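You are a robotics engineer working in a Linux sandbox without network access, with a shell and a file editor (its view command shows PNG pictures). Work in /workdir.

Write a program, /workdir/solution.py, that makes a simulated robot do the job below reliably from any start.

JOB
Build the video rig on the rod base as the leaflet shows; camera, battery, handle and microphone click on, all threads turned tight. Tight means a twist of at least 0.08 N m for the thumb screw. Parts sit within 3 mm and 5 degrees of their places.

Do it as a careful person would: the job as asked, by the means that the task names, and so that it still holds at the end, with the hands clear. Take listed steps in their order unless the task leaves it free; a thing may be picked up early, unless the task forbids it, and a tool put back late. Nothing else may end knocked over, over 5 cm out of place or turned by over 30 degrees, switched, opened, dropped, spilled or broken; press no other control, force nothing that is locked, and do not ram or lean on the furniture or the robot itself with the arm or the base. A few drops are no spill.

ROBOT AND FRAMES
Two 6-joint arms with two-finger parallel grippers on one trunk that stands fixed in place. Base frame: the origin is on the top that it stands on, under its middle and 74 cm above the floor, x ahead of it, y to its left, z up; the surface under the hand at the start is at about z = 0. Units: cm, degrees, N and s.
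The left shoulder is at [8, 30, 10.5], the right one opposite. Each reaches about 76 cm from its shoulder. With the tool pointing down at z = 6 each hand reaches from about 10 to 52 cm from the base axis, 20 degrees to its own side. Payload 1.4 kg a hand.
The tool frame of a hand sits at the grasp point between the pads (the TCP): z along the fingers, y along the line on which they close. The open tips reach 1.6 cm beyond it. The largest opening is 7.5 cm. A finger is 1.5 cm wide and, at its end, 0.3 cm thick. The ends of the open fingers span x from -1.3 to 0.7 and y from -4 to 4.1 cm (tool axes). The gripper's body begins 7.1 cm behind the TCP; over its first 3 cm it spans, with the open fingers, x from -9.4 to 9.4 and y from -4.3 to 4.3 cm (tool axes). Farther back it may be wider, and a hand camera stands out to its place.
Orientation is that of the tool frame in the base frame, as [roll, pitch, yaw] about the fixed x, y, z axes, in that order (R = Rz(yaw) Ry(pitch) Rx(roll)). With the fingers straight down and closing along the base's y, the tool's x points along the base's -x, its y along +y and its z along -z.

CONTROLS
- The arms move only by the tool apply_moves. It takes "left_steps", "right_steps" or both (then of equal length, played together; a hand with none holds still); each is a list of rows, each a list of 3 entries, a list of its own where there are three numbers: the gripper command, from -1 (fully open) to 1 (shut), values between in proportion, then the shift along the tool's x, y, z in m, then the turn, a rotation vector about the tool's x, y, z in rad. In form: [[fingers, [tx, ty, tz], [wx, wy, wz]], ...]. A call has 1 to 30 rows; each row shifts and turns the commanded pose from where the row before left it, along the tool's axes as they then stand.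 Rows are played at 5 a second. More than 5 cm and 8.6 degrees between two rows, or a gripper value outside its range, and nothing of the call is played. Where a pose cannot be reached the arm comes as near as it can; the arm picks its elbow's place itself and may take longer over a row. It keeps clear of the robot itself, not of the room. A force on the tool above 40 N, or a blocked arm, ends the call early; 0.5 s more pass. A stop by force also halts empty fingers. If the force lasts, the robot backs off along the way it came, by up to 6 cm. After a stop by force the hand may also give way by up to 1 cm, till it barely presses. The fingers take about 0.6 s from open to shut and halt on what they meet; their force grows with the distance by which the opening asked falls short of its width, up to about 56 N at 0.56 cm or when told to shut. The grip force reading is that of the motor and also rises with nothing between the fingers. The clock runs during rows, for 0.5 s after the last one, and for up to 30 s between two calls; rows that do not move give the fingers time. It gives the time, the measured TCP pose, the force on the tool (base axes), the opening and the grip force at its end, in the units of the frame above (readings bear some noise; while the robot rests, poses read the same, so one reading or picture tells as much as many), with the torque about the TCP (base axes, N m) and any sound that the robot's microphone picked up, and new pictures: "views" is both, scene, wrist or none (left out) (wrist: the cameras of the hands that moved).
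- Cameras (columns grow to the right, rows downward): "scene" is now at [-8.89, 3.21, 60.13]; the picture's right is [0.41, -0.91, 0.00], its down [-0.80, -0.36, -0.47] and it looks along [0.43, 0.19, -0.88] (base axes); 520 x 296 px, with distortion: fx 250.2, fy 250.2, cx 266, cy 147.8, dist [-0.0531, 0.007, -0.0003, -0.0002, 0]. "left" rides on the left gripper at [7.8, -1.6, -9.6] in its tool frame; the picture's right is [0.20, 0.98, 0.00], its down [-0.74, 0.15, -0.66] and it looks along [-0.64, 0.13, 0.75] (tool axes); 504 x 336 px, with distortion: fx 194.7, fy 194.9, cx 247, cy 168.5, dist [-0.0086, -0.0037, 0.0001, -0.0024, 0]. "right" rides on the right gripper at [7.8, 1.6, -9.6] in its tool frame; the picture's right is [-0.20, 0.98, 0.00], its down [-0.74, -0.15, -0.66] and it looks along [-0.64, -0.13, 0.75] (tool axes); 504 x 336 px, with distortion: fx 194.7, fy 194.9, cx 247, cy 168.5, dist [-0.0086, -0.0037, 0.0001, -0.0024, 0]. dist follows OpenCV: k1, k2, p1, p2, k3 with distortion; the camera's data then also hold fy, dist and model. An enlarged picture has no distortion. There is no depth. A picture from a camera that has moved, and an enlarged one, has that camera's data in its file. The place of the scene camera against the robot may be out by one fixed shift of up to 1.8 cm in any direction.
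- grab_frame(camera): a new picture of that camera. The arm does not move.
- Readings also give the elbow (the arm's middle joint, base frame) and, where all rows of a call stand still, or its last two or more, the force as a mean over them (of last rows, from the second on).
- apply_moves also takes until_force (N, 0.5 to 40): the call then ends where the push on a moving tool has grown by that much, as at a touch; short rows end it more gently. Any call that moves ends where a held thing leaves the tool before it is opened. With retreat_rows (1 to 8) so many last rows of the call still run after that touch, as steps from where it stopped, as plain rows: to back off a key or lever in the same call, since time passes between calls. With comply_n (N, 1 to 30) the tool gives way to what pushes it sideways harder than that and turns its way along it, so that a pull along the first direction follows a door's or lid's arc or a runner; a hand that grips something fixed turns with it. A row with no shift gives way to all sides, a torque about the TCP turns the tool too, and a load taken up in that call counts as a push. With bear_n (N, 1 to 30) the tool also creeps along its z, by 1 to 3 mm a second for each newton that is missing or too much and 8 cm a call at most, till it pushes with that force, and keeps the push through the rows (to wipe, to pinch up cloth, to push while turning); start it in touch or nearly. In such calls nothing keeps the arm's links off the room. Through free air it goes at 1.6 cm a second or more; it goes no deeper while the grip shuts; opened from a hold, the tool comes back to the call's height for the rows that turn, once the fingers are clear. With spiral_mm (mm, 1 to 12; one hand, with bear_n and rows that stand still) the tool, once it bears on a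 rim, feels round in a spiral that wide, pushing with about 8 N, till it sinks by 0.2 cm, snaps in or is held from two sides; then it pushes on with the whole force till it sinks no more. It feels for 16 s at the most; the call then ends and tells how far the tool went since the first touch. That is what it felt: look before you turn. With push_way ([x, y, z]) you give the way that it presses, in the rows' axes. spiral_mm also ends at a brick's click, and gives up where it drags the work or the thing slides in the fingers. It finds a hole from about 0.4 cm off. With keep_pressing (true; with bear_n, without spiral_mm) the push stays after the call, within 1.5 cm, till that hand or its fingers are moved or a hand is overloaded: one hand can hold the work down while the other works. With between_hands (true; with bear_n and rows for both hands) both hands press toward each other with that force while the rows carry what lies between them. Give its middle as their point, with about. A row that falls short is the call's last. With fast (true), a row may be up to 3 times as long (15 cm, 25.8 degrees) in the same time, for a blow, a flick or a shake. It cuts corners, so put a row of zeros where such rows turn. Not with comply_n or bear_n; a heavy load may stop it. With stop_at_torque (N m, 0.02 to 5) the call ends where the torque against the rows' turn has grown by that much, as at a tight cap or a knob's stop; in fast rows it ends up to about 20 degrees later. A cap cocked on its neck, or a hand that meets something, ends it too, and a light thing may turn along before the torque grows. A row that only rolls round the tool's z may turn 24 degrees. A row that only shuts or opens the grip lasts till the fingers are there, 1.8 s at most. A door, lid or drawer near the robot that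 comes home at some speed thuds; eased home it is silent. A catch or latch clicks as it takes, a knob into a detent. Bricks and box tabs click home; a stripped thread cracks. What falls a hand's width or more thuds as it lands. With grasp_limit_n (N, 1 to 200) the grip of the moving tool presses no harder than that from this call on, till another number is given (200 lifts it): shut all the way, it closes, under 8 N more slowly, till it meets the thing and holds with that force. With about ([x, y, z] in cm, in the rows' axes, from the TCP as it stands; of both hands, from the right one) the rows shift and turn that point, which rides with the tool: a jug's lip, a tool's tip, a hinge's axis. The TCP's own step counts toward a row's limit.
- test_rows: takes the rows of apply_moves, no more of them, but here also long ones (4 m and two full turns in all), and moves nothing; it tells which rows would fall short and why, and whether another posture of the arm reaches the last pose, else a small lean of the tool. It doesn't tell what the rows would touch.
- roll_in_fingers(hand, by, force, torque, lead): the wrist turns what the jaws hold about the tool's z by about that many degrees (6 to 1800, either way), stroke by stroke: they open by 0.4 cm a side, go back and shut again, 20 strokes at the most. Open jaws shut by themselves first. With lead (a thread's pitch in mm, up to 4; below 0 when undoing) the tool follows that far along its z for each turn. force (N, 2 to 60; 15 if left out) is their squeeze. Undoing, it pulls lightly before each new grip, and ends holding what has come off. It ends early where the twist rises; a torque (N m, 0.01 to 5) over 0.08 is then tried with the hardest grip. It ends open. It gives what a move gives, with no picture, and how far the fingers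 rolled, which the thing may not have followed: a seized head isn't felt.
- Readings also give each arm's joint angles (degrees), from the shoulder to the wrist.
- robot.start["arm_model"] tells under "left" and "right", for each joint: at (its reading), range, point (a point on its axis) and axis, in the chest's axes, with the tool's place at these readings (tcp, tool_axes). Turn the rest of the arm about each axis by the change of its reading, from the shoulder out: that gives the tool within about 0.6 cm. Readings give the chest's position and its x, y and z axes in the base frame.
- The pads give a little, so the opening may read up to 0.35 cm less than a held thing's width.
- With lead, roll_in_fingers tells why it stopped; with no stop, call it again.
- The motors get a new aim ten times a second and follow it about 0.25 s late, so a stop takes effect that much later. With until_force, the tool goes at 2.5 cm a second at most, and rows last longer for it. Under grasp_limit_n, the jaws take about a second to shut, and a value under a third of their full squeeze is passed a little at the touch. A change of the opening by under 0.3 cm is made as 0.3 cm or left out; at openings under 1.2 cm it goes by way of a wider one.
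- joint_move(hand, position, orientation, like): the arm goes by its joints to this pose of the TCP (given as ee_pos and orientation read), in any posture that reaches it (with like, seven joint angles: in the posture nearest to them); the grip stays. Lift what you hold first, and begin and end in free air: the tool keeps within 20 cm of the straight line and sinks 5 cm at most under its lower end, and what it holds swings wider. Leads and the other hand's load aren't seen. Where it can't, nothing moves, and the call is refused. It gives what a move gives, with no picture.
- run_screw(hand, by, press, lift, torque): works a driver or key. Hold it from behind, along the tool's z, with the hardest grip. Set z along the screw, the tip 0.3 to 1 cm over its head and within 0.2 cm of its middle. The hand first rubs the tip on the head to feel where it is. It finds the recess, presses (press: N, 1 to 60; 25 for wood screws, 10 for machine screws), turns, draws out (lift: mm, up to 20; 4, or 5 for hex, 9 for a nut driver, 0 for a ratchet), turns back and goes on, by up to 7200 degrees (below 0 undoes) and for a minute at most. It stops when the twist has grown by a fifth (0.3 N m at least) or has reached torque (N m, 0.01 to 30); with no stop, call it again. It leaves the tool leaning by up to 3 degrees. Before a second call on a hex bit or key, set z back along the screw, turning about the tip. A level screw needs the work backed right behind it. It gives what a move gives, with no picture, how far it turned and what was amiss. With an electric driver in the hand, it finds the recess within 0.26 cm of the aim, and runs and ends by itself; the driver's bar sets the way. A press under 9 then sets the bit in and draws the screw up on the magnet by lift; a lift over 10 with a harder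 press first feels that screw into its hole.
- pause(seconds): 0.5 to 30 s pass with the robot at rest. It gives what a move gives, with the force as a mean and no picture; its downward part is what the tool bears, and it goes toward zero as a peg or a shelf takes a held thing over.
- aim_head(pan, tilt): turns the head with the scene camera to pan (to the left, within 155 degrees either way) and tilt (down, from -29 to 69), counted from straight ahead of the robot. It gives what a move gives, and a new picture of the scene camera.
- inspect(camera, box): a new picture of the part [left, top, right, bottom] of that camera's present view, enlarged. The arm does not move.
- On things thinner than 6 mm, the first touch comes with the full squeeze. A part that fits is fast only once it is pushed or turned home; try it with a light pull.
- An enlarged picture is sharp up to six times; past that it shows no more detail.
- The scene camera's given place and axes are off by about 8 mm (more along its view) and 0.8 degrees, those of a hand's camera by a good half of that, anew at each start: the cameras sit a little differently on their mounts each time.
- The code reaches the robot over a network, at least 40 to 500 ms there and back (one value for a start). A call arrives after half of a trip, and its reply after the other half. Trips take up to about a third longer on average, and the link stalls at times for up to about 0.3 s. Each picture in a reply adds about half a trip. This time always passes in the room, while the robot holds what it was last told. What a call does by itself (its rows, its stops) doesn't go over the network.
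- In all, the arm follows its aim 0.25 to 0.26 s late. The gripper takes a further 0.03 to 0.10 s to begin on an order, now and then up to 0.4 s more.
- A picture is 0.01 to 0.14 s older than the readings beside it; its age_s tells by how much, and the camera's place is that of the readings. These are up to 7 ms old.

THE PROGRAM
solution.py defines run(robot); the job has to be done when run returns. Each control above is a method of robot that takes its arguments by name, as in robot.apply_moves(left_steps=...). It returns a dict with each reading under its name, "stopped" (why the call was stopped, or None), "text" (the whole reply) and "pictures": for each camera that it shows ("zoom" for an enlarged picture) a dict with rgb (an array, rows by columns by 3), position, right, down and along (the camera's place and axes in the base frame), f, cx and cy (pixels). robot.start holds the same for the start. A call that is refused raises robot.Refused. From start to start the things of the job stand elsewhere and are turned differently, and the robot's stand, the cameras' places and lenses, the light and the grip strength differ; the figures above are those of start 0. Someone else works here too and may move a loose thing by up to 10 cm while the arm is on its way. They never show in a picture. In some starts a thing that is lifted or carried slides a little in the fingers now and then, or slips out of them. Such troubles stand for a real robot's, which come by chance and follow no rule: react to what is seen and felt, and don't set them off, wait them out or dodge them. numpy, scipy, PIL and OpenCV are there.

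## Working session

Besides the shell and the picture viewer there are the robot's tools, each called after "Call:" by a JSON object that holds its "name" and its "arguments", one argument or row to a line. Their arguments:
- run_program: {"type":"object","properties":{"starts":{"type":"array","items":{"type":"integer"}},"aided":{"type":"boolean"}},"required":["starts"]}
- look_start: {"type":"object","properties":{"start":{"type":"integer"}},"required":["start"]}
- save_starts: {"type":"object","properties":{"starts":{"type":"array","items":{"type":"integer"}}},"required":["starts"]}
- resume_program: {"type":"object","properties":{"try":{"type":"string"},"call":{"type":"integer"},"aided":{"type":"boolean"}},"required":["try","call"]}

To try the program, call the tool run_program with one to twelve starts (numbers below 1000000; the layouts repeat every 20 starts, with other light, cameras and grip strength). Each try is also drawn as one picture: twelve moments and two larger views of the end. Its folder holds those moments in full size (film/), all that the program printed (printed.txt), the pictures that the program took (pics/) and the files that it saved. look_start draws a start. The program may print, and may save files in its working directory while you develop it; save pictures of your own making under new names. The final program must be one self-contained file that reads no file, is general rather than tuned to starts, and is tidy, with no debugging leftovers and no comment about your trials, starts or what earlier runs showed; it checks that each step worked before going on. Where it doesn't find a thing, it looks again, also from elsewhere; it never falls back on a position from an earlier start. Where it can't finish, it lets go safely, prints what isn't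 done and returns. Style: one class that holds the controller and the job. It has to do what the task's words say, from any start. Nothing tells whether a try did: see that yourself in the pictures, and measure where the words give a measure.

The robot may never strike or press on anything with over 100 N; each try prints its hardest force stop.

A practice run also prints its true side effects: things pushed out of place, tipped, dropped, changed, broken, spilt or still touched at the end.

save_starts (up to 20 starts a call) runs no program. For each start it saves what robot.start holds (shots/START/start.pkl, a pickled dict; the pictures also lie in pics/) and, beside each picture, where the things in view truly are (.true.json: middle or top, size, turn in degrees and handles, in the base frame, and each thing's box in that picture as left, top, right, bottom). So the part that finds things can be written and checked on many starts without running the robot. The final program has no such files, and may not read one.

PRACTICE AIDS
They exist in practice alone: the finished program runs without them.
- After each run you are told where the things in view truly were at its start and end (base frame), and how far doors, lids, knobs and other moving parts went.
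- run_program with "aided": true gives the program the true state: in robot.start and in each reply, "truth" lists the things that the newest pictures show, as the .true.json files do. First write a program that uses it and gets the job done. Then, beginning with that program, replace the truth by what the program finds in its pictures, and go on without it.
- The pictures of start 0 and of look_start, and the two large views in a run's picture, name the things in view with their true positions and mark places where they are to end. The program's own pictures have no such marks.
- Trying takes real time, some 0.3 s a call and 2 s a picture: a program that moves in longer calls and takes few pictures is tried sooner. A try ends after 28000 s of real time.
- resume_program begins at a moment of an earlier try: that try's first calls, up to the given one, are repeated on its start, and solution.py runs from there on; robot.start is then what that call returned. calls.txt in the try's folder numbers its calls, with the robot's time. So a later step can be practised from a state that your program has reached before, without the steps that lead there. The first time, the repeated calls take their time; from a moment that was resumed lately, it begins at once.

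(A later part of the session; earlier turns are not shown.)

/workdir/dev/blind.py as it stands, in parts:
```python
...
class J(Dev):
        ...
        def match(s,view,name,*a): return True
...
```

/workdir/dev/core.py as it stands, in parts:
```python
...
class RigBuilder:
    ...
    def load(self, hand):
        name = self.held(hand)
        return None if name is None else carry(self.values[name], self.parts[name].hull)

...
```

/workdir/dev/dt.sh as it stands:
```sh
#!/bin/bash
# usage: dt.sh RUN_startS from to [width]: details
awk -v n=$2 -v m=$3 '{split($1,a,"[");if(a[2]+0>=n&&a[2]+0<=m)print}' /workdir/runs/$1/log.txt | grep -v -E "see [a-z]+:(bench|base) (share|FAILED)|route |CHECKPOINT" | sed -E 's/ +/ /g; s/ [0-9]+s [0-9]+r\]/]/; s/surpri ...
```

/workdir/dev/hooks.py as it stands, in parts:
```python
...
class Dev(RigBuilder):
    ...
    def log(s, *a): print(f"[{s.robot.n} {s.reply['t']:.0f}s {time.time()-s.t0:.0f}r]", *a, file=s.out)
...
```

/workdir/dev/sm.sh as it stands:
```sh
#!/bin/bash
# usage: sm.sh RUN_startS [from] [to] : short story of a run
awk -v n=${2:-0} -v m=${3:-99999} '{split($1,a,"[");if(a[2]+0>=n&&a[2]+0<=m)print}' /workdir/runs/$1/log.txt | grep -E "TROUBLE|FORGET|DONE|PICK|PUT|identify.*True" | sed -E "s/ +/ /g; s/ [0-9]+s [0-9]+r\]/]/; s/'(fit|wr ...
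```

```bash
cd /workdir/dev; ./sm.sh 049_start7 960 1120; ./dt.sh 049_start7 1040 1112 190 | grep -v "settle in\|resync"
```

```text
[962] PICK handle right w 2.0
[975] PUT handle right handle
[1012] DONE handle handle error 0.18 [([30.0, -17.2, 14.4], 90.0, 0)]
[1016] PICK microphone right w 1.96
[1034] PICK microphone left w 2.7
[1050] PUT microphone left microphone
[1073] TROUBLE no way to press on the microphone ['click_on', 'click', 'pressing_pose']
[1099] TROUBLE a move was stopped: stopped in row 6 (left hand): the arm was blocked (hand on something outside);  ['click_on', 'click', 'push', 'push
[1110] TROUBLE the microphone did not click on ['click_on']
[1042] see left:microphone share 0.95 n 144 sur 0.8 moved 0.03cm 0.2deg colour 0.84
[1042] see right:microphone share 0.94 n 212 sur 0.2 moved 0.01cm 0.2deg colour 0.84
[1045] play left 1 {'grasp_limit_n': 200} lag [0.01 -0.04 0.07 -0.15 0.06 -0.01] F [-0.4, 0.1, -0.2] w 2.6 []
[1047] play right 1 {} lag [0.04 0.01 0.18 -0.05 -0.03 -0.02] F [-0.4, 0.3, -0.8] w 3.08 []
[1050] see left:microphone share 0.98 n 133 sur 0.9 moved 0.12cm 1.3deg colour 0.80
[1050] see right:microphone share 0.92 n 218 sur 2.6 moved 0.10cm 1.2deg colour 0.88
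[1050] PLAN microphone 0.4s 95>l79:0.5
[1050] PUT microphone left microphone [0.01 0.75 17.38 0. 0.01 0.]
[1057] see left:handle share 0.96 n 119 sur 2.8 moved 0.07cm 0.3deg colour 0.82
[1057] see scene:handle FAILED n 0
[1057] see left:microphone share 0.94 n 133 sur 0.3 moved 0.06cm 0.9deg colour 0.74
[1057] see scene:microphone share 1.04 n 69 sur 3.5 moved 0.11cm 0.9deg colour 0.91
[1061] see left:handle share 0.98 n 113 sur 3.4 moved 0.09cm 0.1deg colour 0.85
[1061] see scene:handle FAILED n 0
[1061] see left:microphone share 0.92 n 133 sur 0.6 moved 0.04cm 0.2deg colour 0.74
[1061] see scene:microphone share 1.04 n 69 sur 7.7 moved 0.09cm 0.2deg colour 0.91
[1065] advance to -0.05 got 0.21 lag [0. 0.27 0.17 -0.28 0.06 0.04] F [-0.8, 3.2, -1.5] side [0.02 0.05 -0.01] [-0.16 -0.02 0.1]
[1066] advance to -0.30 got 0.17 lag [0.02 0.42 0.38 -0.49 0.18 0.14] F [0.4, 1.5, 0.6] side [-0.01 0.04 -0.02] [-0.38 -0.01 0.17]
[1068] play left 1 {'grasp_limit_n': 3} lag [0.21 -0.01 0.06 -0.04 0.07 0.1] F [0.0, 2.3, -1.5] w 2.62 []
[1069] play left 1 {} lag [0.06 0.02 0.07 -0.09 0.07 0.1] F [-1.4, 1.4, -1.3] w 3.73 []
[1073] see left:handle share 0.96 n 153 sur 2.1 moved 0.07cm 0.2deg colour 0.86
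[1073] see scene:handle share 1.05 n 38 sur 1.1 moved 0.05cm 0.1deg colour 0.89
[1073] see left:microphone share 0.91 n 158 sur 0.5 moved 0.05cm 1.7deg colour 0.78
[1073] see scene:microphone share 0.95 n 150 sur 1.0 moved 0.05cm 1.7deg colour 0.90
[1073] LEFT microphone [-0.05 0.79 17.61 -0. 0.03 0.] off [0.19 1.66] [([30.0, -17.9, 19.2], -90.0, 0)]
[1073] TROUBLE no way to press on the microphone ['fit', 'fit', 'click_on', 'click', 'pressing_pose']
[1073] RECOVER False
[1075] play left 1 {} lag [0. 0.06 -0.15 0.09 -0.04 -0.01] F [0.3, -0.9, 1.3] w 4.74 []
[1083] see right:handle share 1.00 n 190 sur 1.0 moved 0.04cm 0.1deg colour 0.90
[1083] see scene:handle share 0.92 n 187 sur 0.2 moved 0.02cm 0.0deg colour 0.91
[1083] see right:microphone share 1.00 n 191 sur 0.8 moved 0.06cm 3.5deg colour 0.89
[1083] see scene:microphone share 0.97 n 204 sur 2.6 moved 0.07cm 3.5deg colour 0.91
[1084] see right:handle share 0.99 n 197 sur 0.2 moved 0.01cm 0.0deg colour 0.90
[1084] see right:microphone share 1.00 n 196 sur 0.2 moved 0.01cm 0.2deg colour 0.89
[1084] VERIFY microphone True [0.12 0.76 17.58 -0.01 -0.03 -0.] error 0.63 [([30.0, -17.9, 19.2], -90.0, 0)]
[1090] play left 1 {'grasp_limit_n': 200} lag [-0.33 0.2 -0.6 0.27 0.09 0.1] F [1.8, -0.2, 1.5] w 0.85 []
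[1093] see left:handle share 1.03 n 75 sur 1.5 moved 0.04cm 0.1deg colour 0.69
[1093] see scene:handle share 0.96 n 196 sur 1.3 moved 0.02cm 0.1deg colour 0.91
[1093] see left:microphone share 0.91 n 139 sur 3.1 moved 0.02cm 0.8deg colour 0.78
[1093] see scene:microphone share 0.93 n 203 sur 0.9 moved 0.02cm 0.8deg colour 0.90
[1097] push 9.0 [0.0, 0.3, 7.9] [-0.13 0.98 22.19] [-0. 3.27 2.9 7.28 -1.4 -0.26]
[1098] push 14.0 [-1.8, 2.3, 11.8] [-0.37 1.03 21.93] [0.12 5.01 4.59 11. -2.16 -0.4]
[1099] play left 6 {} lag [0. 0. 0. 0. 0. 0.] F [0.3, -0.6, 1.7] w 0.85 ['stopped in row 6 (left hand): the arm was blocked (hand on something outside); the commanded pose is now the measure
[1099] TROUBLE a move was stopped: stopped in row 6 (left hand): the arm was blocked (hand on something outside); the commanded pose is now the measured one ['fit', 'fit', 'click_on', 'click
[1099] RECOVER True
[1101] play left 1 {} lag [0.01 -0.04 -0.52 -0.97 0.09 -0.14] F [0.6, 0.4, 0.6] w 1.86 []
[1109] see right:handle share 0.95 n 197 sur 0.7 moved 0.03cm 0.1deg colour 0.88
[1109] see scene:handle share 0.86 n 192 sur 0.3 moved 0.01cm 0.1deg colour 0.84
[1109] see right:microphone share 0.96 n 227 sur 1.5 moved 1.16cm 32.2deg colour 0.88 SLIP
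[1109] see scene:microphone share 0.94 n 206 sur 5.2 moved 1.17cm 32.2deg colour 0.92 SLIP
[1110] see right:handle share 1.00 n 192 sur 0.5 moved 0.02cm 0.1deg colour 0.89
[1110] see right:microphone share 0.96 n 228 sur 0.4 moved 0.01cm 0.1deg colour 0.88
[1110] VERIFY microphone True [0.18 0.93 17.9 -0.56 -0.08 0.08] error 6.52 [([30.0, -16.8, 19.7], -86.0, 32)]
[1110] TROUBLE the microphone did not click on ['fit', 'fit', 'click_on']
[1110] RECOVER False
[1112] play right 1 {} lag [-0.23 -0.39 0.34 -0.01 0. -0.06] F [-0.5, -0.3, -0.6] w 4.07 []
```

```bash
cd /workdir/dev; sed -n 75,181p ../src/b_arm.py; for s in 1 12 3 15 16 17 19 7; do echo "== $s"; awk '/PUT microphone.*microphone/{f=1} f' ../runs/049_start$s/log.txt | grep -E "push |TROUBLE|LEFT" | sed -E 's/ +/ /g; s/ [0-9]+s [0-9]+r\]/]/' | cut -c1-140 | head -14; done
```

```text
def sag(hand, joints, point, weight):
    """How far the links hang below the motors' readings under their own weight and one at a point of the tool."""
    points, directions, tool = skeleton(hand, joints)
    middles = np.concatenate([(points[..., 1:4, :] + points[..., 2:5, :]) / 2,
                              carry(tool, np.array([(-4.4, 0, -11.6), (-3.4, 0, -6.6), point]))], -2)
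    levers = middles[..., None, :, :] - points[..., None, :]
    arms = np.sum(np.cross(levers, -Z) * directions[..., None, :], -1) * np.triu(np.ones((6, 6)), -1)
    return arms @ np.r_[LINK_WEIGHTS, weight] / 100 * SAG_PER_NEWTON_METRE


def torques(hand, joints, point, weight):
    """The torque on each joint from a weight at a point of the tool."""
    points, directions, tool = skeleton(hand, joints)
    return np.cross(directions, carry(tool, point[..., None, :]) - points) @ Z * -weight / 100


def leeway_under(hand, joints, point, weight):
    """The leeway with such a weight, which also ends where it draws the tool too far from the motors' aim."""
    if weight < 1:
        return leeway(joints)
    yielded = torques(hand, joints, point, weight) / STIFFNESS
    droop = apart(skeleton(hand, joints)[2], skeleton(hand, joints - yielded)[2])[0]
    return np.min([leeway(joints), leeway(joints - yielded), 20 * (MOST_DROOP - droop)], 0)


def lags_for(hand, joints, force):
    """How far beyond a posture the motors must aim to press down with the fingertips."""
    return torques(hand, joints, FINGERTIP, force) * (1 / STIFFNESS + SAG_PER_NEWTON_METRE)


def shortest_way(nodes, free):
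    """A chain of postures from the first node to the second; its legs are checked only as they are needed."""
    lengths = np.linalg.norm((nodes[:, None] - nodes) * [1, 1, 0.8, 0.5, 0.5, 0.3], axis=2) + 0.1
    near = lengths <= np.sort(lengths)[:, :12].max(1)
    costs, checked = lengths.copy(), set()
    for attempt in range(300):
        if attempt == 25:
            costs *= near | near.T
        before = dijkstra(costs, indices=1, return_predecessors=True)[1]
        path = [0]
        while before[path[-1]] >= 0:
            path.append(before[path[-1]])
        if path[-1] != 1:
            break
        for a, b in sorted(set(zip(path, path[1:])) - checked):
            if not free(np.linspace(nodes[a], nodes[b], int(40 * lengths[a, b]))).all():
                costs[a, b] = costs[b, a] = 0
                break
            checked.add((a, b))
        else:
            return nodes[path]
    return None


def fingers_shape(opening):
    """The two fingers as the hand's camera sees them: outlines only."""
    sections = [corners(row[1:3], row[3:] + opening / 2, row[0]) for row in FINGER[:4]]
    solids = [solid(np.vstack(pair) * [1, side, 1], "dark") for side in (1, -1) for pair in zip(sections, sections[1:])]
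    for part in solids:
        part.edges = [edge[:4] + (False, 0.0) for edge in part.edges if edge[0][2] != edge[1][2] or edge[0][2] > 1.5]
    return shape(solids, 0.1)


def gripper_balls():
    """Balls that fill the shut gripper: middle, radius, and the shift along y for each cm of opening."""
    balls = []
    for z in (1.47, 1.1, 0.65, 0.1, -0.6, -1.4, -2.3, -3.3, -4.5, -5.7):
        back, front, inner, outer = (np.interp(-z, -FINGER[:, 0], FINGER[:, k]) for k in range(1, 5))
        radius = (outer - inner) / 2 + 0.02
        back -= np.interp(z, (-4.5, -3.3, 1.5), (0.6, 0.8, 0.0))
        for x in np.linspace(back + radius, front - radius, int((front - back) / (0.35 + 1.3 * radius)) + 2):
            balls += [(x, side * (inner + radius), z, radius, side / 2) for side in (1, -1)]
    balls += [(x, y, -7.1, 1.6, 0) for x in (-8.2, -5.6, -3, -0.4) for y in (-3.1, 0, 3.1)]
    balls += [(-4.4, 0, z, 3.4, 0) for z in (-10.5, -13.5, -16.6)]
    return np.array(balls + [(0.5, 0, -11, 1.4, 0), (3, 0, -11, 1.4, 0), (5.5, 0, -11, 1.6, 0)])


GRIPPER = gripper_balls()


def hand_balls(hand, opening):
    """Middles and radii of the balls of a hand with its camera, in the tool's frame."""
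    middles = GRIPPER[:, :3] + np.multiply.outer(opening, GRIPPER[:, 4])[..., None] * Y
    lens = np.broadcast_to([8.3, -1.7 * SIDE[hand], -10.3], middles.shape[:-2] + (1, 3))
    return np.concatenate([middles, lens], -2), np.r_[GRIPPER[:, 3], 2.1]


def arm_balls(hand, joints):
    """Middles and radii of the balls of an arm, from the shoulder out, and the tool's pose."""
    points, directions, tool = skeleton(hand, joints)
    links = [points[..., k, None, :] + np.outer(shares, np.ones(3)) * np.diff(points, axis=-2)[..., k, None, :]
             for k, shares in ((1, np.arange(7) / 7), (2, np.arange(7) / 7), (3, (0, 0.5)))]
    links[1] = links[1] + np.cross(links[1][..., 1:2, :] - links[1][..., :1, :], directions[..., 2:3, :]) * FOREARM_ARCH
    motor = points[..., 4:5, :] - np.array([[4.5], [7.3]]) * directions[..., 4:5, :]
    radii = np.r_[5.5, [4.3] * 6, 5.2, 4.5, [3.4] * 5, 4.2, 4.0, 3.9, 3.9]
    return np.concatenate(links + [motor], -2), radii, tool


def stand_shape():
    """The post of the head and the feet of the arms."""
    solids = [drum(2, [(0, 7.2), (70, 7.2)], "dark", (-2, 0, 0))]
    for side in (1, -1):
        solids += [box((1.5, 10.5), both(10.5, 30 * side), (0, 2.2), "dark"),
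                   drum(2, [(0, 5.5), (7, 5.5)], "dark", (6, 30 * side, 0))]
    return shape(solids, 5)
== 1
[985] LEFT microphone [ 0.08 0.82 17.59 -0. -0.03 0.01] off [0.2 1.29] [([30.0, 7.2, 19.2], -90.0, 0)]
[996] push 9.0 [-1.0, 0.1, 9.4] [-0.01 1.17 22.4 ] [-0.05 2.01 2.25 5.15 -2.73 -0.18]
[997] push 14.0 [-1.6, 0.5, 14.0] [-0.14 1.26 22.27] [-0.05 3.07 3.62 7.6 -4.41 -0.25]
[998] push 19.0 [0.1, -0.5, 18.7] [-0.12 1.38 21.73] [-0.13 3.77 4.49 10.42 -6.06 -0.43]
[999] push 0.0 [-0.9, -0.2, -0.3] [ 0.07 1.11 22.58] [-0.22 -0.03 -0.04 0.02 -0.17 -0.05]
== 12
[949] LEFT microphone [ 0.01 0.85 17.63 0.01 -0.01 0. ] off [0.24 0.84] [([30.0, 2.2, 19.2], -90.0, 0)]
[959] push 9.0 [0.4, 0.6, 9.6] [-0.06 0.99 22.31] [ 0.06 2.33 2.19 4.99 -2.92 0.03]
[960] push 14.0 [-0.3, -0.3, 14.1] [-0.08 1.17 22.2 ] [-0.04 3.49 3.63 7.28 -4.68 -0.11]
[961] push 19.0 [0.0, 0.2, 18.7] [-0.27 1.13 21.83] [ 0.13 4.53 4.66 9.93 -6.27 0.04]
[962] push 24.0 [1.3, -1.8, 22.7] [-0.14 1.2 21.41] [ 0.04 5.45 5.64 12.88 -8. -0.02]
[963] push 29.0 [-0.9, -1.2, 26.7] [-0.19 1.22 21.3 ] [ 0.08 6.73 6.85 15.67 -9.67 -0.01]
[964] push 34.0 [-1.0, -2.0, 32.1] [-0.19 1.28 21.23] [ 0.06 8.02 8.11 18.44 -11.41 -0.08]
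[965] push 0.0 [1.3, -0.3, 1.5] [-0.08 0.82 22.47] [ 0.06 0.02 -0.14 0.19 -0.18 0.08]
[981] push 9.0 [0.0, 0.2, 10.2] [ 0.04 -0.37 22.15] [ 0.05 2.58 2.26 5.41 2.48 -0. ]
[982] push 14.0 [0.0, -0.2, 15.5] [-0.14 -0.42 21.98] [-0.04 3.97 3.56 8.08 3.94 0.04]
[983] push 19.0 [-0.5, 0.0, 17.8] [-0.16 -0.52 21.79] [-0.02 5.33 4.78 10.97 5.41 -0. ]
[984] push 24.0 [1.1, 1.1, 22.5] [-0.15 -0.52 21.25] [-0.05 6.29 5.81 14.05 6.86 -0. ]
[985] push 29.0 [-1.2, -0.6, 26.6] [-0.25 -0.5 21.13] [-0.15 7.54 7.32 16.81 8.27 -0.03]
[986] push 34.0 [0.5, -0.2, 31.8] [-0.19 -0.63 21.06] [-0.06 8.99 8.62 19.76 9.83 0.1 ]
== 3
[943] LEFT microphone [ 0. 0.85 17.68 -0. -0.01 0.02] off [0.2 0.62] [([30.0, -7.8, 19.2], -89.0, 0)]
[958] push 9.0 [-0.3, 0.5, 8.2] [ 0.05 -0.64 22.29] [-0.03 2. 2.17 4.19 3.97 0.17]
[959] push 14.0 [-0.9, 1.1, 13.8] [-0.04 -0.75 22.13] [0.01 2.93 3.5 6.11 6.38 0.23]
[960] push 19.0 [-0.9, 0.9, 17.6] [-0.07 -0.7 21.79] [-0.13 3.62 4.66 8.49 8.5 -0.01]
[961] push 0.0 [0.9, 1.7, 0.2] [ 0.13 -0.6 22.45] [ 0.16 -0.07 -0.02 -0.09 0.26 0.03]
== 15
[984] LEFT microphone [ 0.07 0.83 17.61 -0. -0.02 -0.02] off [0.17 1.36] [([30.0, -2.8, 19.2], -91.0, 0)]
[998] push 9.0 [0.8, -0.4, 9.4] [-0.37 -0.33 22.34] [-0.04 2.39 2.06 5.36 1.59 0.02]
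[999] push 14.0 [-0.5, 0.0, 14.3] [-0.5 -0.48 22.15] [-0.06 3.84 2.92 8.24 2.53 0.14]
[1000] push 19.0 [-0.4, 0.4, 18.6] [-0.66 -0.51 21.76] [-0.13 4.6 4.23 10.64 3.64 0.18]
[1001] push 24.0 [0.6, 1.0, 23.0] [-0.62 -0.5 21.32] [-0.13 5.05 5.68 13.22 4.66 0.33]
[1002] push 29.0 [-0.3, 1.3, 27.0] [-0.59 -0.57 21.2 ] [-0.07 6.26 6.85 16.16 5.77 0.58]
[1003] push 34.0 [0.2, 1.5, 29.9] [-0.75 -0.48 21.14] [-0.28 7.17 7.78 18.32 6.57 0.58]
[1004] push 0.0 [2.7, 1.5, 2.8] [-0.13 -0.29 22.52] [ 0.17 -0.24 0.34 -0.21 0.01 0.07]
[1022] push 9.0 [1.3, -0.1, 8.6] [-0.25 0.89 22.29] [-0.02 2.27 2.84 4.96 -1.29 -0.22]
[1023] push 14.0 [0.3, -0.1, 14.7] [-0.4 0.99 22.14] [ 0.05 3.78 4.01 7.78 -2.04 -0.31]
[1024] push 19.0 [-0.1, 1.7, 18.5] [-0.47 1.06 21.87] [ 0.09 5.16 5.06 10.81 -2.8 -0.22]
[1025] push 24.0 [0.0, -0.2, 21.8] [-0.43 1.06 21.39] [ 0.1 6.09 6.27 13.79 -3.59 -0.35]
[1026] push 29.0 [1.0, -0.9, 28.1] [-0.43 1.12 21.28] [ 0.06 7.61 7.39 16.95 -4.53 -0.54]
[1027] push 34.0 [-1.1, -0.7, 31.9] [-0.51 1.09 21.2 ] [ 0.15 8.67 8.38 19.24 -5.11 -0.52]
== 16
[908] LEFT microphone [ 0.07 0.83 17.62 0. -0.01 0. ] off [0.21 0.55] [([30.0, 7.2, 19.2], -90.0, 0)]
[917] push 9.0 [-1.5, -0.3, 8.6] [ 0. 1.17 22.46] [ 0.05 2.13 2.19 5.31 -2.7 -0.12]
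[918] push 14.0 [-0.8, -0.6, 12.7] [-0.07 1.31 22.3 ] [ 0.04 3. 3.77 7.55 -4.2 -0.09]
[919] push 19.0 [0.8, -2.0, 17.2] [ 0.02 1.36 21.85] [ 0. 3.68 4.81 10.49 -5.78 -0.29]
[920] push 24.0 [1.5, -2.0, 22.6] [-0.13 1.37 21.58] [ 0.12 4.8 5.8 13.35 -7.3 -0.27]
[921] push 29.0 [0.7, -1.9, 27.8] [-0.03 1.51 21.49] [ 0.02 6.01 6.97 16.37 -8.85 -0.4 ]
[922] push 34.0 [-0.9, 0.1, 32.1] [-0.04 1.51 21.41] [ 0.08 7.01 8.42 19.13 -10.35 -0.35]
[923] push 0.0 [-2.4, 0.2, -3.5] [ 0.09 1.06 22.56] [-0.19 -0.45 0.28 -0.18 -0.51 0.15]
[940] push 9.0 [0.3, 1.0, 10.5] [ 0.13 -0.5 22.14] [-0.02 3.19 1.8 6.23 2.33 0.14]
[941] push 14.0 [0.3, -0.2, 15.2] [ 0.03 -0.6 21.98] [-0.04 4.43 3.68 8.67 3.62 0.15]
[942] push 19.0 [-0.9, -0.8, 17.9] [-0.01 -0.68 21.74] [-0.04 5.96 4.86 11.84 4.96 0.25]
[943] push 24.0 [1.0, 0.8, 21.8] [-0.07 -0.6 21.15] [-0.12 7. 6.02 15.15 6.32 0.16]
[944] push 29.0 [0.0, 1.1, 29.5] [ 0.02 -0.7 21.04] [-0.05 8.48 7.47 18.28 7.62 0.19]
[945] TROUBLE a move was stopped: stopped in row 6 (right hand): the arm was blocked (hand on something outside); the commanded pose is now 
== 17
[1000] LEFT microphone [ 0.09 0.87 17.62 -0. -0.03 0.01] off [0.23 1.81] [([30.0, -2.8, 19.2], -90.0, 0)]
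[1015] push 9.0 [1.0, -0.2, 10.1] [-0.24 -0.43 22.38] [-0.06 2.18 2.31 4.99 1.93 0.12]
[1016] push 14.0 [-0.1, 1.4, 13.2] [-0.31 -0.67 22.09] [0. 3.42 3.27 7.54 2.87 0.06]
[1017] push 19.0 [-0.3, 0.9, 18.2] [-0.39 -0.72 21.9 ] [-0.01 4.7 4.26 10.41 4.08 0.22]
[1018] push 24.0 [0.7, 0.5, 21.0] [-0.51 -0.61 21.41] [-0.17 5.28 5.49 13. 5.21 0.31]
[1019] push 29.0 [0.3, 1.7, 27.2] [-0.54 -0.63 21.28] [-0.19 6.39 6.8 15.72 6.35 0.41]
[1020] push 34.0 [-0.2, 0.0, 28.6] [-0.55 -0.66 21.22] [-0.17 7.3 7.39 17.7 7.05 0.44]
[1021] push 0.0 [-1.0, -1.4, -1.6] [-0.24 -0.16 22.68] [-0.16 -0.06 0.25 0.16 0.18 0.01]
[1038] push 9.0 [0.7, -1.1, 9.1] [-0.13 1.04 22.39] [-0.06 2.59 2.28 5.41 -1.66 -0.35]
[1039] push 14.0 [-0.7, 0.0, 14.6] [-0.19 1.19 22.17] [-0.05 4.01 3.45 8.18 -2.45 -0.43]
[1040] push 19.0 [-1.3, -0.2, 18.3] [-0.25 1.25 21.9 ] [-0.03 5.17 4.82 10.87 -3.34 -0.71]
[1041] push 24.0 [-0.4, -1.1, 21.7] [-0.28 1.19 21.32] [ 0.04 6.05 5.87 13.94 -4.21 -0.77]
[1042] TROUBLE a move was stopped: stopped in row 4 (left hand): the force on the tool passed its limit at 54 N (the readings are from after
[1052] TROUBLE the microphone did not click on ['fit', 'fit', 'click_on']
== 19
[919] LEFT microphone [ 0.04 0.83 17.65 0. -0.01 -0.01] off [0.2 0.37] [([30.0, 2.2, 19.2], -90.0, 0)]
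[929] push 9.0 [-0.6, 0.2, 10.1] [-0.1 1.01 22.45] [-0.01 2.38 2.22 5.19 -1.72 -0.16]
[930] push 14.0 [-0.6, -1.1, 15.2] [-0.1 1.19 22.29] [-0.08 3.49 3.65 7.63 -2.67 -0.29]
[931] push 19.0 [-0.9, -0.8, 18.1] [-0.17 1.32 21.92] [-0.11 4.62 4.59 10.37 -3.7 -0.37]
[932] push 24.0 [0.7, -0.9, 22.5] [-0.22 1.22 21.46] [ 0.01 5.44 5.65 13.33 -4.69 -0.56]
[933] push 29.0 [-0.1, -1.2, 28.8] [-0.28 1.22 21.35] [ 0.06 6.67 6.9 16.2 -5.68 -0.58]
[934] push 34.0 [-0.8, -1.2, 29.4] [-0.22 1.31 21.32] [ 0.01 7.41 7.88 17.9 -6.21 -0.62]
[935] push 0.0 [0.3, -1.6, 2.1] [ 0.06 0.93 22.56] [-0.31 -0.75 0.9 -0.83 -0.59 -0.31]
[952] push 9.0 [0.8, 0.9, 10.3] [ 0.24 -0.48 22.2 ] [-0.01 2.54 2.23 4.41 3.13 -0.15]
[953] push 14.0 [0.2, 0.1, 14.6] [ 0.09 -0.49 22.02] [-0.12 3.64 3.78 6.33 4.99 -0.27]
[954] push 19.0 [-1.2, -0.2, 18.0] [ 0.23 -0.75 21.76] [ 0.07 4.94 4.85 8.6 6.89 -0.26]
[955] push 24.0 [0.7, -0.3, 22.0] [ 0.09 -0.6 21.27] [-0.12 6.16 5.46 11.57 8.75 -0.42]
[956] push 29.0 [-0.9, 0.4, 27.2] [ 0.18 -0.72 21.13] [-0.05 7.33 6.92 13.76 10.59 -0.46]
[957] push 34.0 [0.0, 0.7, 34.0] [ 0.12 -0.69 21.04] [-0.12 8.76 8.07 16.33 12.5 -0.55]
== 7
[1073] LEFT microphone [-0.05 0.79 17.61 -0. 0.03 0. ] off [0.19 1.66] [([30.0, -17.9, 19.2], -90.0, 0)]
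[1073] TROUBLE no way to press on the microphone ['fit', 'fit', 'click_on', 'click', 'pressing_pose']
[1097] push 9.0 [0.0, 0.3, 7.9] [-0.13 0.98 22.19] [-0. 3.27 2.9 7.28 -1.4 -0.26]
[1098] push 14.0 [-1.8, 2.3, 11.8] [-0.37 1.03 21.93] [ 0.12 5.01 4.59 11. -2.16 -0.4 ]
[1099] TROUBLE a move was stopped: stopped in row 6 (left hand): the arm was blocked (hand on something outside); the commanded pose is now 
[1110] TROUBLE the microphone did not click on ['fit', 'fit', 'click_on']
[1160] LEFT microphone [ 0.12 0.84 17.6 0. -0.03 -0.01] off [0.23 1.73] [([30.0, -17.8, 19.2], -91.0, 0)]
[1170] push 9.0 [1.2, -0.8, 11.0] [-0.19 1.03 22.16] [ 0.13 3.15 3.09 7.05 -1.41 -0.08]
[1171] push 14.0 [-1.7, 0.8, 12.9] [-0.27 1.16 21.94] [ 0.16 5.24 4.15 11.31 -2.28 -0.24]
[1172] push 19.0 [-0.9, -0.6, 18.2] [-0.31 1.25 21.54] [ 0.17 7.09 5.25 15.57 -3.13 -0.27]
[1173] TROUBLE a move was stopped: stopped in row 6 (left hand): the arm was blocked (hand on something outside); the commanded pose is now 
[1185] TROUBLE the microphone did not click on ['fit', 'fit', 'click_on']
[1228] LEFT microphone [ 0.17 0.79 17.6 -0. -0.06 0. ] off [0.26 3.41] [([30.0, -17.8, 19.2], -90.0, 0)]
[1243] push 9.0 [0.3, -2.3, 9.8] [-0.1 1.21 22.22] [-0.01 3.26 2.9 7.33 -1.36 -0.47]
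```

```bash
cd /workdir/dev; python3 - <<'EOF'
import pickle
for s in (1,12,3,15,16,17,19,14,7):
    c=pickle.load(open(f'/workdir/runs/049_start{s}/calls.pkl','rb'))
    print(s,[(n,r['heard'][:40]) for n,name,k,r in c if r.get('heard')])
for s in (12,16):
  c=pickle.load(open(f'/workdir/runs/049_start{s}/calls.pkl','rb'))
  last=None
  for n,name,k,r in c:
    if n>(945 if s==12 else 905):
        t=[(t['centre'],t['yaw'],t['tilt']) for t in r.get('truth') or [] if 'micro' in t['name']]
        if t and t!=last: print(n,t);last=t
        if name=='apply_moves' and (955<n<968 if s==12 else 915<n<925): print(n,r['left_grip_width'],r['left_grip_force'],r['right_grip_width'],r['right_grip_force'])
EOF
./dt.sh 049_start12 965 1000 | grep -v "settle\|resync\|push"
```

```text
1 [(598, 'snap'), (858, 'snap'), (916, 'snap'), (998, 'snap')]
12 [(576, 'snap'), (824, 'snap'), (883, 'snap')]
3 [(558, 'snap'), (772, 'snap'), (853, 'snap'), (960, 'snap')]
15 [(621, 'snap'), (861, 'snap'), (916, 'snap')]
16 [(575, 'snap'), (780, 'snap'), (841, 'snap')]
17 [(629, 'snap'), (857, 'snap'), (934, 'snap')]
19 [(564, 'snap'), (795, 'snap'), (854, 'snap')]
14 [(739, 'snap'), (1126, 'snap'), (1239, 'snap')]
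7 [(637, 'snap'), (953, 'snap'), (1007, 'snap')]
946 [([30.0, 2.2, 19.2], -90.0, 0)]
956 0.85 0.1 3.08 0.0
957 0.85 0.1 3.08 0.1
958 [([30.0, 2.1, 19.2], -90.0, 0)]
958 0.87 1.4 3.08 0.1
959 [([30.0, 2.2, 19.2], -90.0, 0)]
959 0.87 1.5 3.08 0.0
960 0.87 1.2 3.08 0.0
961 [([30.0, 2.2, 19.1], -90.0, 0)]
961 0.88 1.6 3.08 0.0
962 0.88 1.7 3.08 0.2
963 0.88 1.4 3.08 0.0
964 0.88 1.4 3.08 0.0
965 0.85 0.3 3.08 0.0
966 0.85 0.1 3.08 0.0
906 [([30.0, 7.2, 19.2], -90.0, 0)]
916 [([30.0, 7.1, 19.2], -90.0, 0)]
916 0.87 0.3 3.08 0.0
917 [([30.0, 7.1, 19.2], -89.0, 0)]
917 0.87 0.1 3.08 0.0
918 0.87 0.0 3.08 0.0
919 [([30.0, 7.2, 19.1], -90.0, 0)]
919 0.87 0.0 3.08 0.0
920 0.85 0.0 3.08 0.1
921 0.85 0.1 3.08 0.1
922 0.85 0.1 3.08 0.0
923 [([30.0, 7.2, 19.1], -89.0, 0)]
923 0.87 0.1 3.08 0.0
924 0.87 0.1 3.08 0.0
945 [([30.0, 7.2, 19.2], -90.0, 0)]
947 [([30.0, 7.2, 19.2], -91.0, 0)]
969 [([30.0, 7.2, 19.1], -91.0, 0)]
989 [([30.0, 7.2, 19.1], -90.0, 0)]
997 [([30.0, 7.2, 19.2], -90.0, 0)]
998 [([29.9, 7.2, 19.2], -94.0, 0)]
1012 [([29.9, 7.2, 19.2], -93.0, 0)]
1013 [([30.0, 7.2, 19.2], -93.0, 0)]
1014 [([30.0, 7.2, 19.2], -92.0, 0)]
1016 [([30.0, 7.2, 19.2], -93.0, 0)]
1017 [([30.0, 7.2, 19.1], -92.0, 0)]
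1045 [([30.0, 7.3, 19.2], -91.0, 3)]
1046 [([30.0, 7.2, 19.2], -91.0, 0)]
1048 [([29.9, 7.2, 19.2], -93.0, 0)]
1062 [([30.0, 7.2, 19.2], -93.0, 0)]
1063 [([30.0, 7.2, 19.2], -92.0, 0)]
1067 [([30.0, 7.2, 19.1], -92.0, 0)]
1071 [([30.0, 7.2, 19.1], -91.0, 0)]
1094 [([30.0, 7.2, 19.2], -91.0, 0)]
1110 [([30.0, 7.1, 19.2], -90.0, 0)]
1111 [([30.0, 7.2, 19.2], -90.0, 0)]
1113 [([30.0, 7.2, 19.1], -90.0, 0)]
[969] see left:handle share 1.04 n 28 sur 0.6 moved 0.03cm 0.0deg colour 0.64
[969] see scene:handle share 1.00 n 193 sur 0.3 moved 0.01cm 0.1deg colour 0.89
[969] see left:microphone share 0.96 n 124 sur 0.5 moved 0.13cm 0.3deg colour 0.81
[969] see scene:microphone share 0.92 n 195 sur 1.0 moved 0.14cm 0.4deg colour 0.92
[974] play right 1 {'grasp_limit_n': 200} lag [0.3 -0.21 0.18 0.3 0.01 -0.16] F [0.5, 0.4, 0.2] w 0.95 []
[977] see right:handle share 1.04 n 99 sur 0.4 moved 0.03cm 0.1deg colour 0.83
[977] see scene:handle share 0.97 n 185 sur 0.4 moved 0.02cm 0.1deg colour 0.90
[977] see right:microphone share 1.00 n 158 sur 0.6 moved 0.01cm 0.2deg colour 0.88
[977] see scene:microphone share 0.92 n 194 sur 0.5 moved 0.01cm 0.2deg colour 0.92
[991] see right:handle share 1.04 n 86 sur 0.3 moved 0.02cm 0.1deg colour 0.78
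[991] see scene:handle share 0.98 n 186 sur 0.2 moved 0.01cm 0.1deg colour 0.89
[991] see right:microphone share 1.01 n 160 sur 0.3 moved 0.03cm 0.6deg colour 0.87
[991] see scene:microphone share 0.94 n 196 sur 0.6 moved 0.03cm 0.6deg colour 0.92
[993] play right 1 {'grasp_limit_n': 200} lag [-0.28 0.24 -0.23 0.21 0.2 -0.15] F [-1.5, 0.5, -0.9] w 0.95 []
[996] see right:handle share 1.03 n 102 sur 0.2 moved 0.01cm 0.1deg colour 0.83
[996] see scene:handle share 0.98 n 193 sur 0.1 moved 0.01cm 0.0deg colour 0.89
[996] see right:microphone share 1.01 n 158 sur 0.3 moved 0.02cm 0.1deg colour 0.88
[996] see scene:microphone share 0.95 n 196 sur 0.5 moved 0.01cm 0.1deg colour 0.92
```

```bash
cd /workdir/dev; python3 - <<'EOF'
import pickle,glob
for s in (0,2,4,5,6,8,9,11):
    c=pickle.load(open(f'/workdir/runs/047_start{s}/calls.pkl','rb'))
    print(s,[(n,r['heard'][:40]) for n,name,k,r in c if r.get('heard')])
for s,a,b in ((12,957,966),(1,994,1000)):
  c=pickle.load(open(f'/workdir/runs/049_start{s}/calls.pkl','rb'))
  for n,name,k,r in c:
    if a<=n<=b: print(n,r['left_ee_pos'],r['left_orientation'],r['left_joint angles'],[(t['name'][-6:],t['centre'],t['yaw'],t['tilt']) for t in r.get('truth') or [] if any(w in t['name'] for w in ('micro','handle'))])
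EOF
for s in 0 2 4 5 6 8 9 11; do echo "== $s"; awk '/PUT microphone.*microphone/{f=1} f' ../runs/047_start$s/log.txt | grep -E "push |TROUBLE" | sed -E 's/ +/ /g; s/ [0-9]+s [0-9]+r\]/]/' | cut -c1-100 | head -7; done
```

```text
0 [(599, 'snap'), (793, 'snap'), (872, 'snap'), (958, 'snap')]
2 [(528, 'thud'), (605, 'snap'), (829, 'snap'), (887, 'snap')]
4 [(663, 'snap'), (876, 'snap'), (949, 'snap')]
5 [(759, 'snap'), (981, 'snap'), (1037, 'snap'), (1121, 'snap')]
6 [(643, 'snap'), (875, 'snap'), (957, 'snap'), (1041, 'snap')]
8 [(647, 'snap'), (1720, 'snap'), (1776, 'snap'), (1853, 'snap')]
9 [(527, 'snap'), (896, 'snap'), (977, 'snap'), (1036, 'snap')]
11 [(660, 'snap'), (1072, 'snap'), (1132, 'snap')]
957 [30.18, 2.84, 23.15] [177.2, 40.6, 87.0] [39.6, 3.0, 0.0, 81.7, 66.0, 60.5, -44.5] [('handle', [30.0, 2.8, 14.4], 90.0, 0), ('ophone', [30.0, 2.2, 19.2], -90.0, 0)]
958 [30.27, 2.58, 22.75] [175.4, 42.1, 85.7] [39.6, 1.3, 0.0, 85.4, 62.0, 60.0, -44.4] [('handle', [30.0, 2.8, 14.4], 90.0, 0), ('ophone', [30.0, 2.1, 19.2], -90.0, 0)]
959 [30.21, 2.68, 22.57] [175.7, 41.7, 86.0] [39.7, 1.4, 0.0, 85.5, 62.2, 60.4, -44.3] [('handle', [30.0, 2.8, 14.4], 90.0, 0), ('ophone', [30.0, 2.2, 19.2], -90.0, 0)]
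960 [30.16, 2.83, 22.41] [176.3, 41.2, 86.4] [39.6, 1.5, 0.0, 85.4, 62.7, 60.4, -44.4] [('handle', [30.0, 2.8, 14.4], 90.0, 0), ('ophone', [30.0, 2.2, 19.2], -90.0, 0)]
961 [30.05, 2.88, 22.05] [177.1, 40.6, 87.0] [39.8, 1.8, 0.0, 85.7, 62.9, 60.6, -44.2] [('handle', [30.0, 2.8, 14.4], 90.0, 0), ('ophone', [30.0, 2.2, 19.1], -90.0, 0)]
962 [30.14, 2.89, 21.63] [177.7, 40.2, 87.5] [39.7, 2.2, 0.0, 86.0, 62.9, 60.7, -44.3] [('handle', [30.0, 2.8, 14.4], 90.0, 0), ('ophone', [30.0, 2.2, 19.1], -90.0, 0)]
963 [30.1, 2.91, 21.55] [177.8, 40.0, 87.6] [39.7, 2.3, 0.0, 86.1, 63.0, 60.8, -44.3] [('handle', [30.0, 2.8, 14.4], 90.0, 0), ('ophone', [30.0, 2.2, 19.1], -90.0, 0)]
964 [30.09, 2.97, 21.43] [178.0, 39.8, 87.7] [39.7, 2.3, 0.0, 86.1, 63.1, 60.9, -44.3] [('handle', [30.0, 2.8, 14.4], 90.0, 0), ('ophone', [30.0, 2.2, 19.1], -90.0, 0)]
965 [30.19, 2.51, 22.72] [175.6, 42.3, 85.7] [39.7, 1.3, 0.0, 85.5, 61.8, 59.9, -44.3] [('handle', [30.0, 2.8, 14.4], 90.0, 0), ('ophone', [30.0, 2.2, 19.1], -90.0, 0)]
966 [30.37, 2.6, 25.25] [175.4, 42.3, 85.7] [39.4, 3.3, 0.0, 77.3, 67.9, 59.8, -44.4] [('handle', [30.0, 2.8, 14.4], 90.0, 0), ('ophone', [30.0, 2.2, 19.1], -90.0, 0)]
994 [30.19, 7.96, 23.03] [172.9, 39.1, 89.4] [34.0, -6.0, 0.0, 90.7, 65.1, 62.9, -46.7] [('handle', [30.0, 7.8, 14.4], -90.0, 0), ('ophone', [30.0, 7.2, 19.2], -90.0, 0)]
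995 [30.2, 7.76, 22.73] [171.0, 40.5, 87.9] [34.1, -7.8, 0.0, 93.8, 61.7, 62.5, -46.6] [('handle', [30.0, 7.8, 14.4], -90.0, 0), ('ophone', [30.0, 7.1, 19.2], -89.0, 0)]
996 [30.25, 7.94, 22.57] [171.2, 40.1, 88.3] [34.0, -7.6, 0.0, 93.9, 62.0, 62.9, -46.6] [('handle', [30.0, 7.8, 14.4], -90.0, 0), ('ophone', [30.0, 7.2, 19.2], -89.0, 0)]
997 [30.13, 8.04, 22.43] [171.9, 39.7, 88.8] [34.0, -7.5, 0.0, 93.9, 62.5, 62.9, -46.6] [('handle', [30.0, 7.8, 14.4], -90.0, 0), ('ophone', [30.0, 7.2, 19.2], -90.0, 0)]
998 [30.1, 8.11, 21.88] [173.0, 39.1, 89.5] [33.9, -7.0, 0.0, 94.3, 62.7, 63.0, -46.7] [('handle', [30.0, 7.8, 14.4], -90.0, 0), ('ophone', [30.0, 7.2, 19.1], -90.0, 0)]
999 [30.28, 7.87, 22.72] [171.1, 40.6, 88.2] [33.8, -7.7, 0.0, 93.8, 61.7, 62.3, -46.7] [('handle', [30.0, 7.8, 14.4], -90.0, 0), ('ophone', [30.0, 7.2, 19.1], -90.0, 0)]
1000 [30.66, 8.09, 25.04] [171.3, 40.4, 88.7] [33.1, -5.4, 0.0, 86.0, 67.6, 62.3, -46.9] [('handle', [30.0, 7.8, 14.4], -90.0, 0), ('ophone', [30.0, 7.2, 19.1], -90.0, 0)]
== 0
[955] push 9.0 [-0.3, -0.4, 9.1] [ 0.22 1.22 22.26] [-0.05 1.88 2.18 4.84 -3.5 -0.12]
[956] push 14.0 [-0.9, -0.1, 14.7] [ 0.23 1.39 22.08] [-0.13 2.86 3.35 7.24 -5.55 -0.07]
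[957] push 19.0 [0.9, -0.6, 17.6] [ 0.33 1.37 21.69] [-0.05 3.45 4.38 10.04 -7.48 -0.07]
[958] push 24.0 [1.2, -2.0, 21.5] [ 0.25 1.39 21.39] [ 0.08 4.33 5.38 12.64 -9.46 -0.02]
[959] push 0.0 [-0.1, 0.0, -2.2] [-0.06 1.02 22.38] [-0.04 0.02 -0.17 -0.02 -0.42 0.04]
== 2
[963] push 9.0 [0.0, -0.4, 8.4] [ 0.1 1.26 22.41] [ 0.1 1.88 2.5 3.75 -3.96 0.14]
[964] push 14.0 [0.2, 0.0, 14.3] [ 0.07 1.35 22.28] [ 0.14 3.01 3.72 5.8 -6.13 0.17]
[965] push 19.0 [0.3, -0.3, 18.4] [ 0.14 1.43 21.8 ] [ 0.14 3.75 4.63 8.11 -8.35 0.34]
[966] push 24.0 [-0.5, -2.5, 22.6] [ 0.18 1.54 21.52] [ 0.11 4.63 5.81 10.14 -10.65 0.21]
[967] push 29.0 [0.4, -3.2, 27.8] [ 0.2 1.58 21.47] [ 0.12 5.83 7.01 12.46 -12.97 0.32]
[968] push 34.0 [-0.3, -2.4, 31.6] [ 0.2 1.65 21.38] [ 0.14 7.03 8.18 14.71 -15.25 0.46]
[969] push 0.0 [-3.3, 1.3, -2.3] [ 0.21 1.26 22.49] [-0.16 -0.37 0.26 -0.22 -0.19 -0.03]
== 4
[1027] push 9.0 [0.7, -0.6, 8.5] [-0.19 0.96 22.44] [ 0.03 2.38 2.18 5.18 -1.56 -0.13]
[1028] push 14.0 [-0.1, -0.4, 14.0] [-0.25 1.13 22.3 ] [ 0.01 3.6 3.54 7.54 -2.52 -0.44]
[1029] push 19.0 [0.7, -0.2, 18.3] [-0.31 1.22 21.93] [ 0.05 4.81 4.4 10.42 -3.42 -0.42]
[1030] push 24.0 [-0.5, -1.7, 22.4] [-0.21 1.24 21.49] [ 0.04 5.58 5.58 13.27 -4.35 -0.56]
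[1031] push 29.0 [-0.3, -1.3, 25.9] [-0.26 1.21 21.44] [ 0.12 6.8 6.99 16.02 -5.32 -0.69]
[1032] push 34.0 [1.4, -0.2, 31.7] [-0.24 1.27 21.34] [ 0.11 7.83 7.75 18.28 -6.06 -0.82]
[1033] push 0.0 [-1.8, 1.1, -2.9] [-0.16 0.91 22.54] [-0.06 -0.06 -0.05 -0.02 0.11 0.14]
== 5
[1119] push 9.0 [1.1, 0.7, 10.0] [ 0.05 -0.42 22.13] [-0. 3.25 2.04 6.17 2.83 -0.05]
[1120] push 14.0 [1.1, 0.0, 14.6] [ 0.03 -0.56 21.93] [-0. 5.28 2.79 9.7 4.42 -0.28]
[1121] push 19.0 [-0.3, -0.5, 18.4] [ 0.04 -0.71 21.45] [ 0. 6.7 4.09 12.55 6.02 -0.27]
[1122] push 0.0 [-2.8, -3.8, -3.2] [-0.08 -0.35 22.35] [ 0. 0.23 -0.5 0.29 -0.12 -0.22]
== 6
[1040] push 9.0 [0.8, 0.2, 10.6] [-0.01 -0.7 22.4 ] [-0.02 2.12 2.18 5.35 2.56 -0.01]
[1041] push 14.0 [-0.1, 0.8, 13.7] [-0.08 -0.91 22.17] [0.09 2.97 3.62 7.59 4.09 0.2 ]
[1042] push 0.0 [-0.5, 0.4, -0.8] [-0.01 -0.58 22.56] [ 0. -0.12 0.16 -0.15 0.02 -0.27]
== 8
[1851] push 9.0 [0.0, -0.9, 8.6] [ 0.11 -0.59 22.28] [-0.15 2.01 2.07 4.12 3.98 -0.12]
[1852] push 14.0 [0.4, -1.1, 14.7] [ 0.08 -0.67 22.16] [-0.17 3.05 3.3 6.27 6.21 -0.33]
[1853] push 19.0 [0.0, 0.7, 18.1] [ 0.01 -0.79 21.86] [-0.13 4.02 4.24 8.36 8.55 -0.15]
[1854] push 0.0 [-1.6, -0.6, -2.6] [ 0.15 -0.53 22.47] [-0.02 -0.02 0.01 -0.03 0. -0.28]
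== 9
[1034] push 9.0 [1.0, -1.1, 9.5] [-0.14 -0.64 22.48] [-0.13 2.13 2.33 4.92 2.74 0.01]
[1035] push 14.0 [0.4, 0.9, 14.5] [-0.12 -0.84 22.28] [-0.02 3.27 3.44 7.56 4.33 0.07]
[1036] push 19.0 [1.1, 0.7, 18.1] [-0.28 -0.88 21.68] [-0.16 3.97 4.33 10. 5.85 0.16]
[1037] push 0.0 [0.7, 0.5, -1.2] [-0.33 -0.47 22.49] [-0.12 0.2 -0.44 0.13 0.33 -0.13]
== 11
[1208] push 9.0 [-0.1, 0.3, 9.7] [ 0.08 0.89 22.3 ] [ 0.07 2.72 2.78 5.19 -2.21 -0.3 ]
[1209] push 14.0 [-1.1, 0.5, 14.5] [ 0.03 1.02 22.06] [ 0.06 4.3 3.95 8.32 -3.5 -0.17]
[1210] push 19.0 [-1.3, 0.0, 19.4] [ 0. 1.11 21.67] [ 0.06 5.69 5.11 11.45 -4.85 -0.28]
[1211] push 24.0 [-0.1, -1.9, 23.3] [ 0.04 1.11 21.12] [ 0.06 6.83 6.22 14.8 -6.21 -0.24]
[1212] push 29.0 [-0.2, -0.6, 27.6] [ 0.04 1.14 20.97] [ 0.09 8.45 7.41 18.23 -7.46 -0.27]
[1213] push 34.0 [-0.5, -2.9, 33.4] [ 0.04 1.21 20.88] [ 0.08 10.07 8.75 21.47 -8.79 -0.31]
[1214] push 0.0 [0.6, -1.4, 1.8] [ 0.24 0.81 22.49] [-0.12 0.11 -0.22 0.09 -0.3 -0.06]
```

```bash
cd /workdir/dev; cat > snaps.py <<'EOF'
import pickle,glob,re,sys
for d in sorted(glob.glob('/workdir/runs/04[79]_start*')+[x for a in sys.argv[1:] for x in glob.glob(f'/workdir/runs/{a}_start*')]):
    try:c=pickle.load(open(d+'/calls.pkl','rb'))
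    except: continue
    sn={n for n,name,k,r in c if 'snap' in str(r.get('heard'))}
    out=[];part=None
    for l in open(d+'/log.txt'):
        m=re.match(r'\[(\d+) .*?\] CHECKPOINT STEP (\w+)',l)
        if m: part=m[2]
        m=re.match(r'\[(\d+) .*?\]   push ([\d.]+) \[(.*?)\]',l)
        if m:
            if not out or out[-1][0]!=part or out[-1][-1]==0: out.append([part,0,'',1])
            if float(m[2])==0: out[-1][-1]=0
            else: out[-1][1]=float(m[2]); out[-1][2]+='*'*(int(m[1]) in sn)
    print(d[14:],' '.join(f'{p[:3]}:{f:.0f}{s}' for p,f,s,_ in out))
EOF
python3 snaps.py
```

```text
047_start0 cam:19* bat:19* han:9* mic:24*
047_start1 
047_start10 
047_start11 cam:19* bat:14* han:19* mic:34 mic:34 mic:34
047_start12 
047_start2 cam:19* bat:14* han:9* mic:34 mic:34 mic:34
047_start4 cam:19* bat:14* han:9* mic:34 mic:34 mic:34
047_start5 cam:19* bat:14* han:19* mic:19*
047_start6 cam:19* bat:19* han:19* mic:14*
047_start7 
047_start8 cam:19* bat:19* han:19* mic:19*
047_start9 cam:19* bat:14* han:9* mic:19*
049_start1 cam:19* bat:19* han:14* mic:19*
049_start10 cam:19*
049_start12 cam:19* bat:14* han:14* mic:34 mic:34 mic:34
049_start13 cam:14* bat:14*
049_start14 cam:24* bat:9* han:14*
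049_start15 cam:19* bat:14* han:19* mic:34 mic:34 mic:34
049_start16 cam:24* bat:14* han:9* mic:34 mic:34 mic:34 mic:34 mic:34 mic:34
049_start17 cam:19* bat:14* han:14* mic:34 mic:34 mic:34 mic:34
049_start18 
049_start19 cam:19* bat:19* han:19* mic:34 mic:34 mic:34
049_start3 cam:19* bat:14* han:14* mic:19*
049_start7 cam:19* bat:19* han:9* mic:19
```

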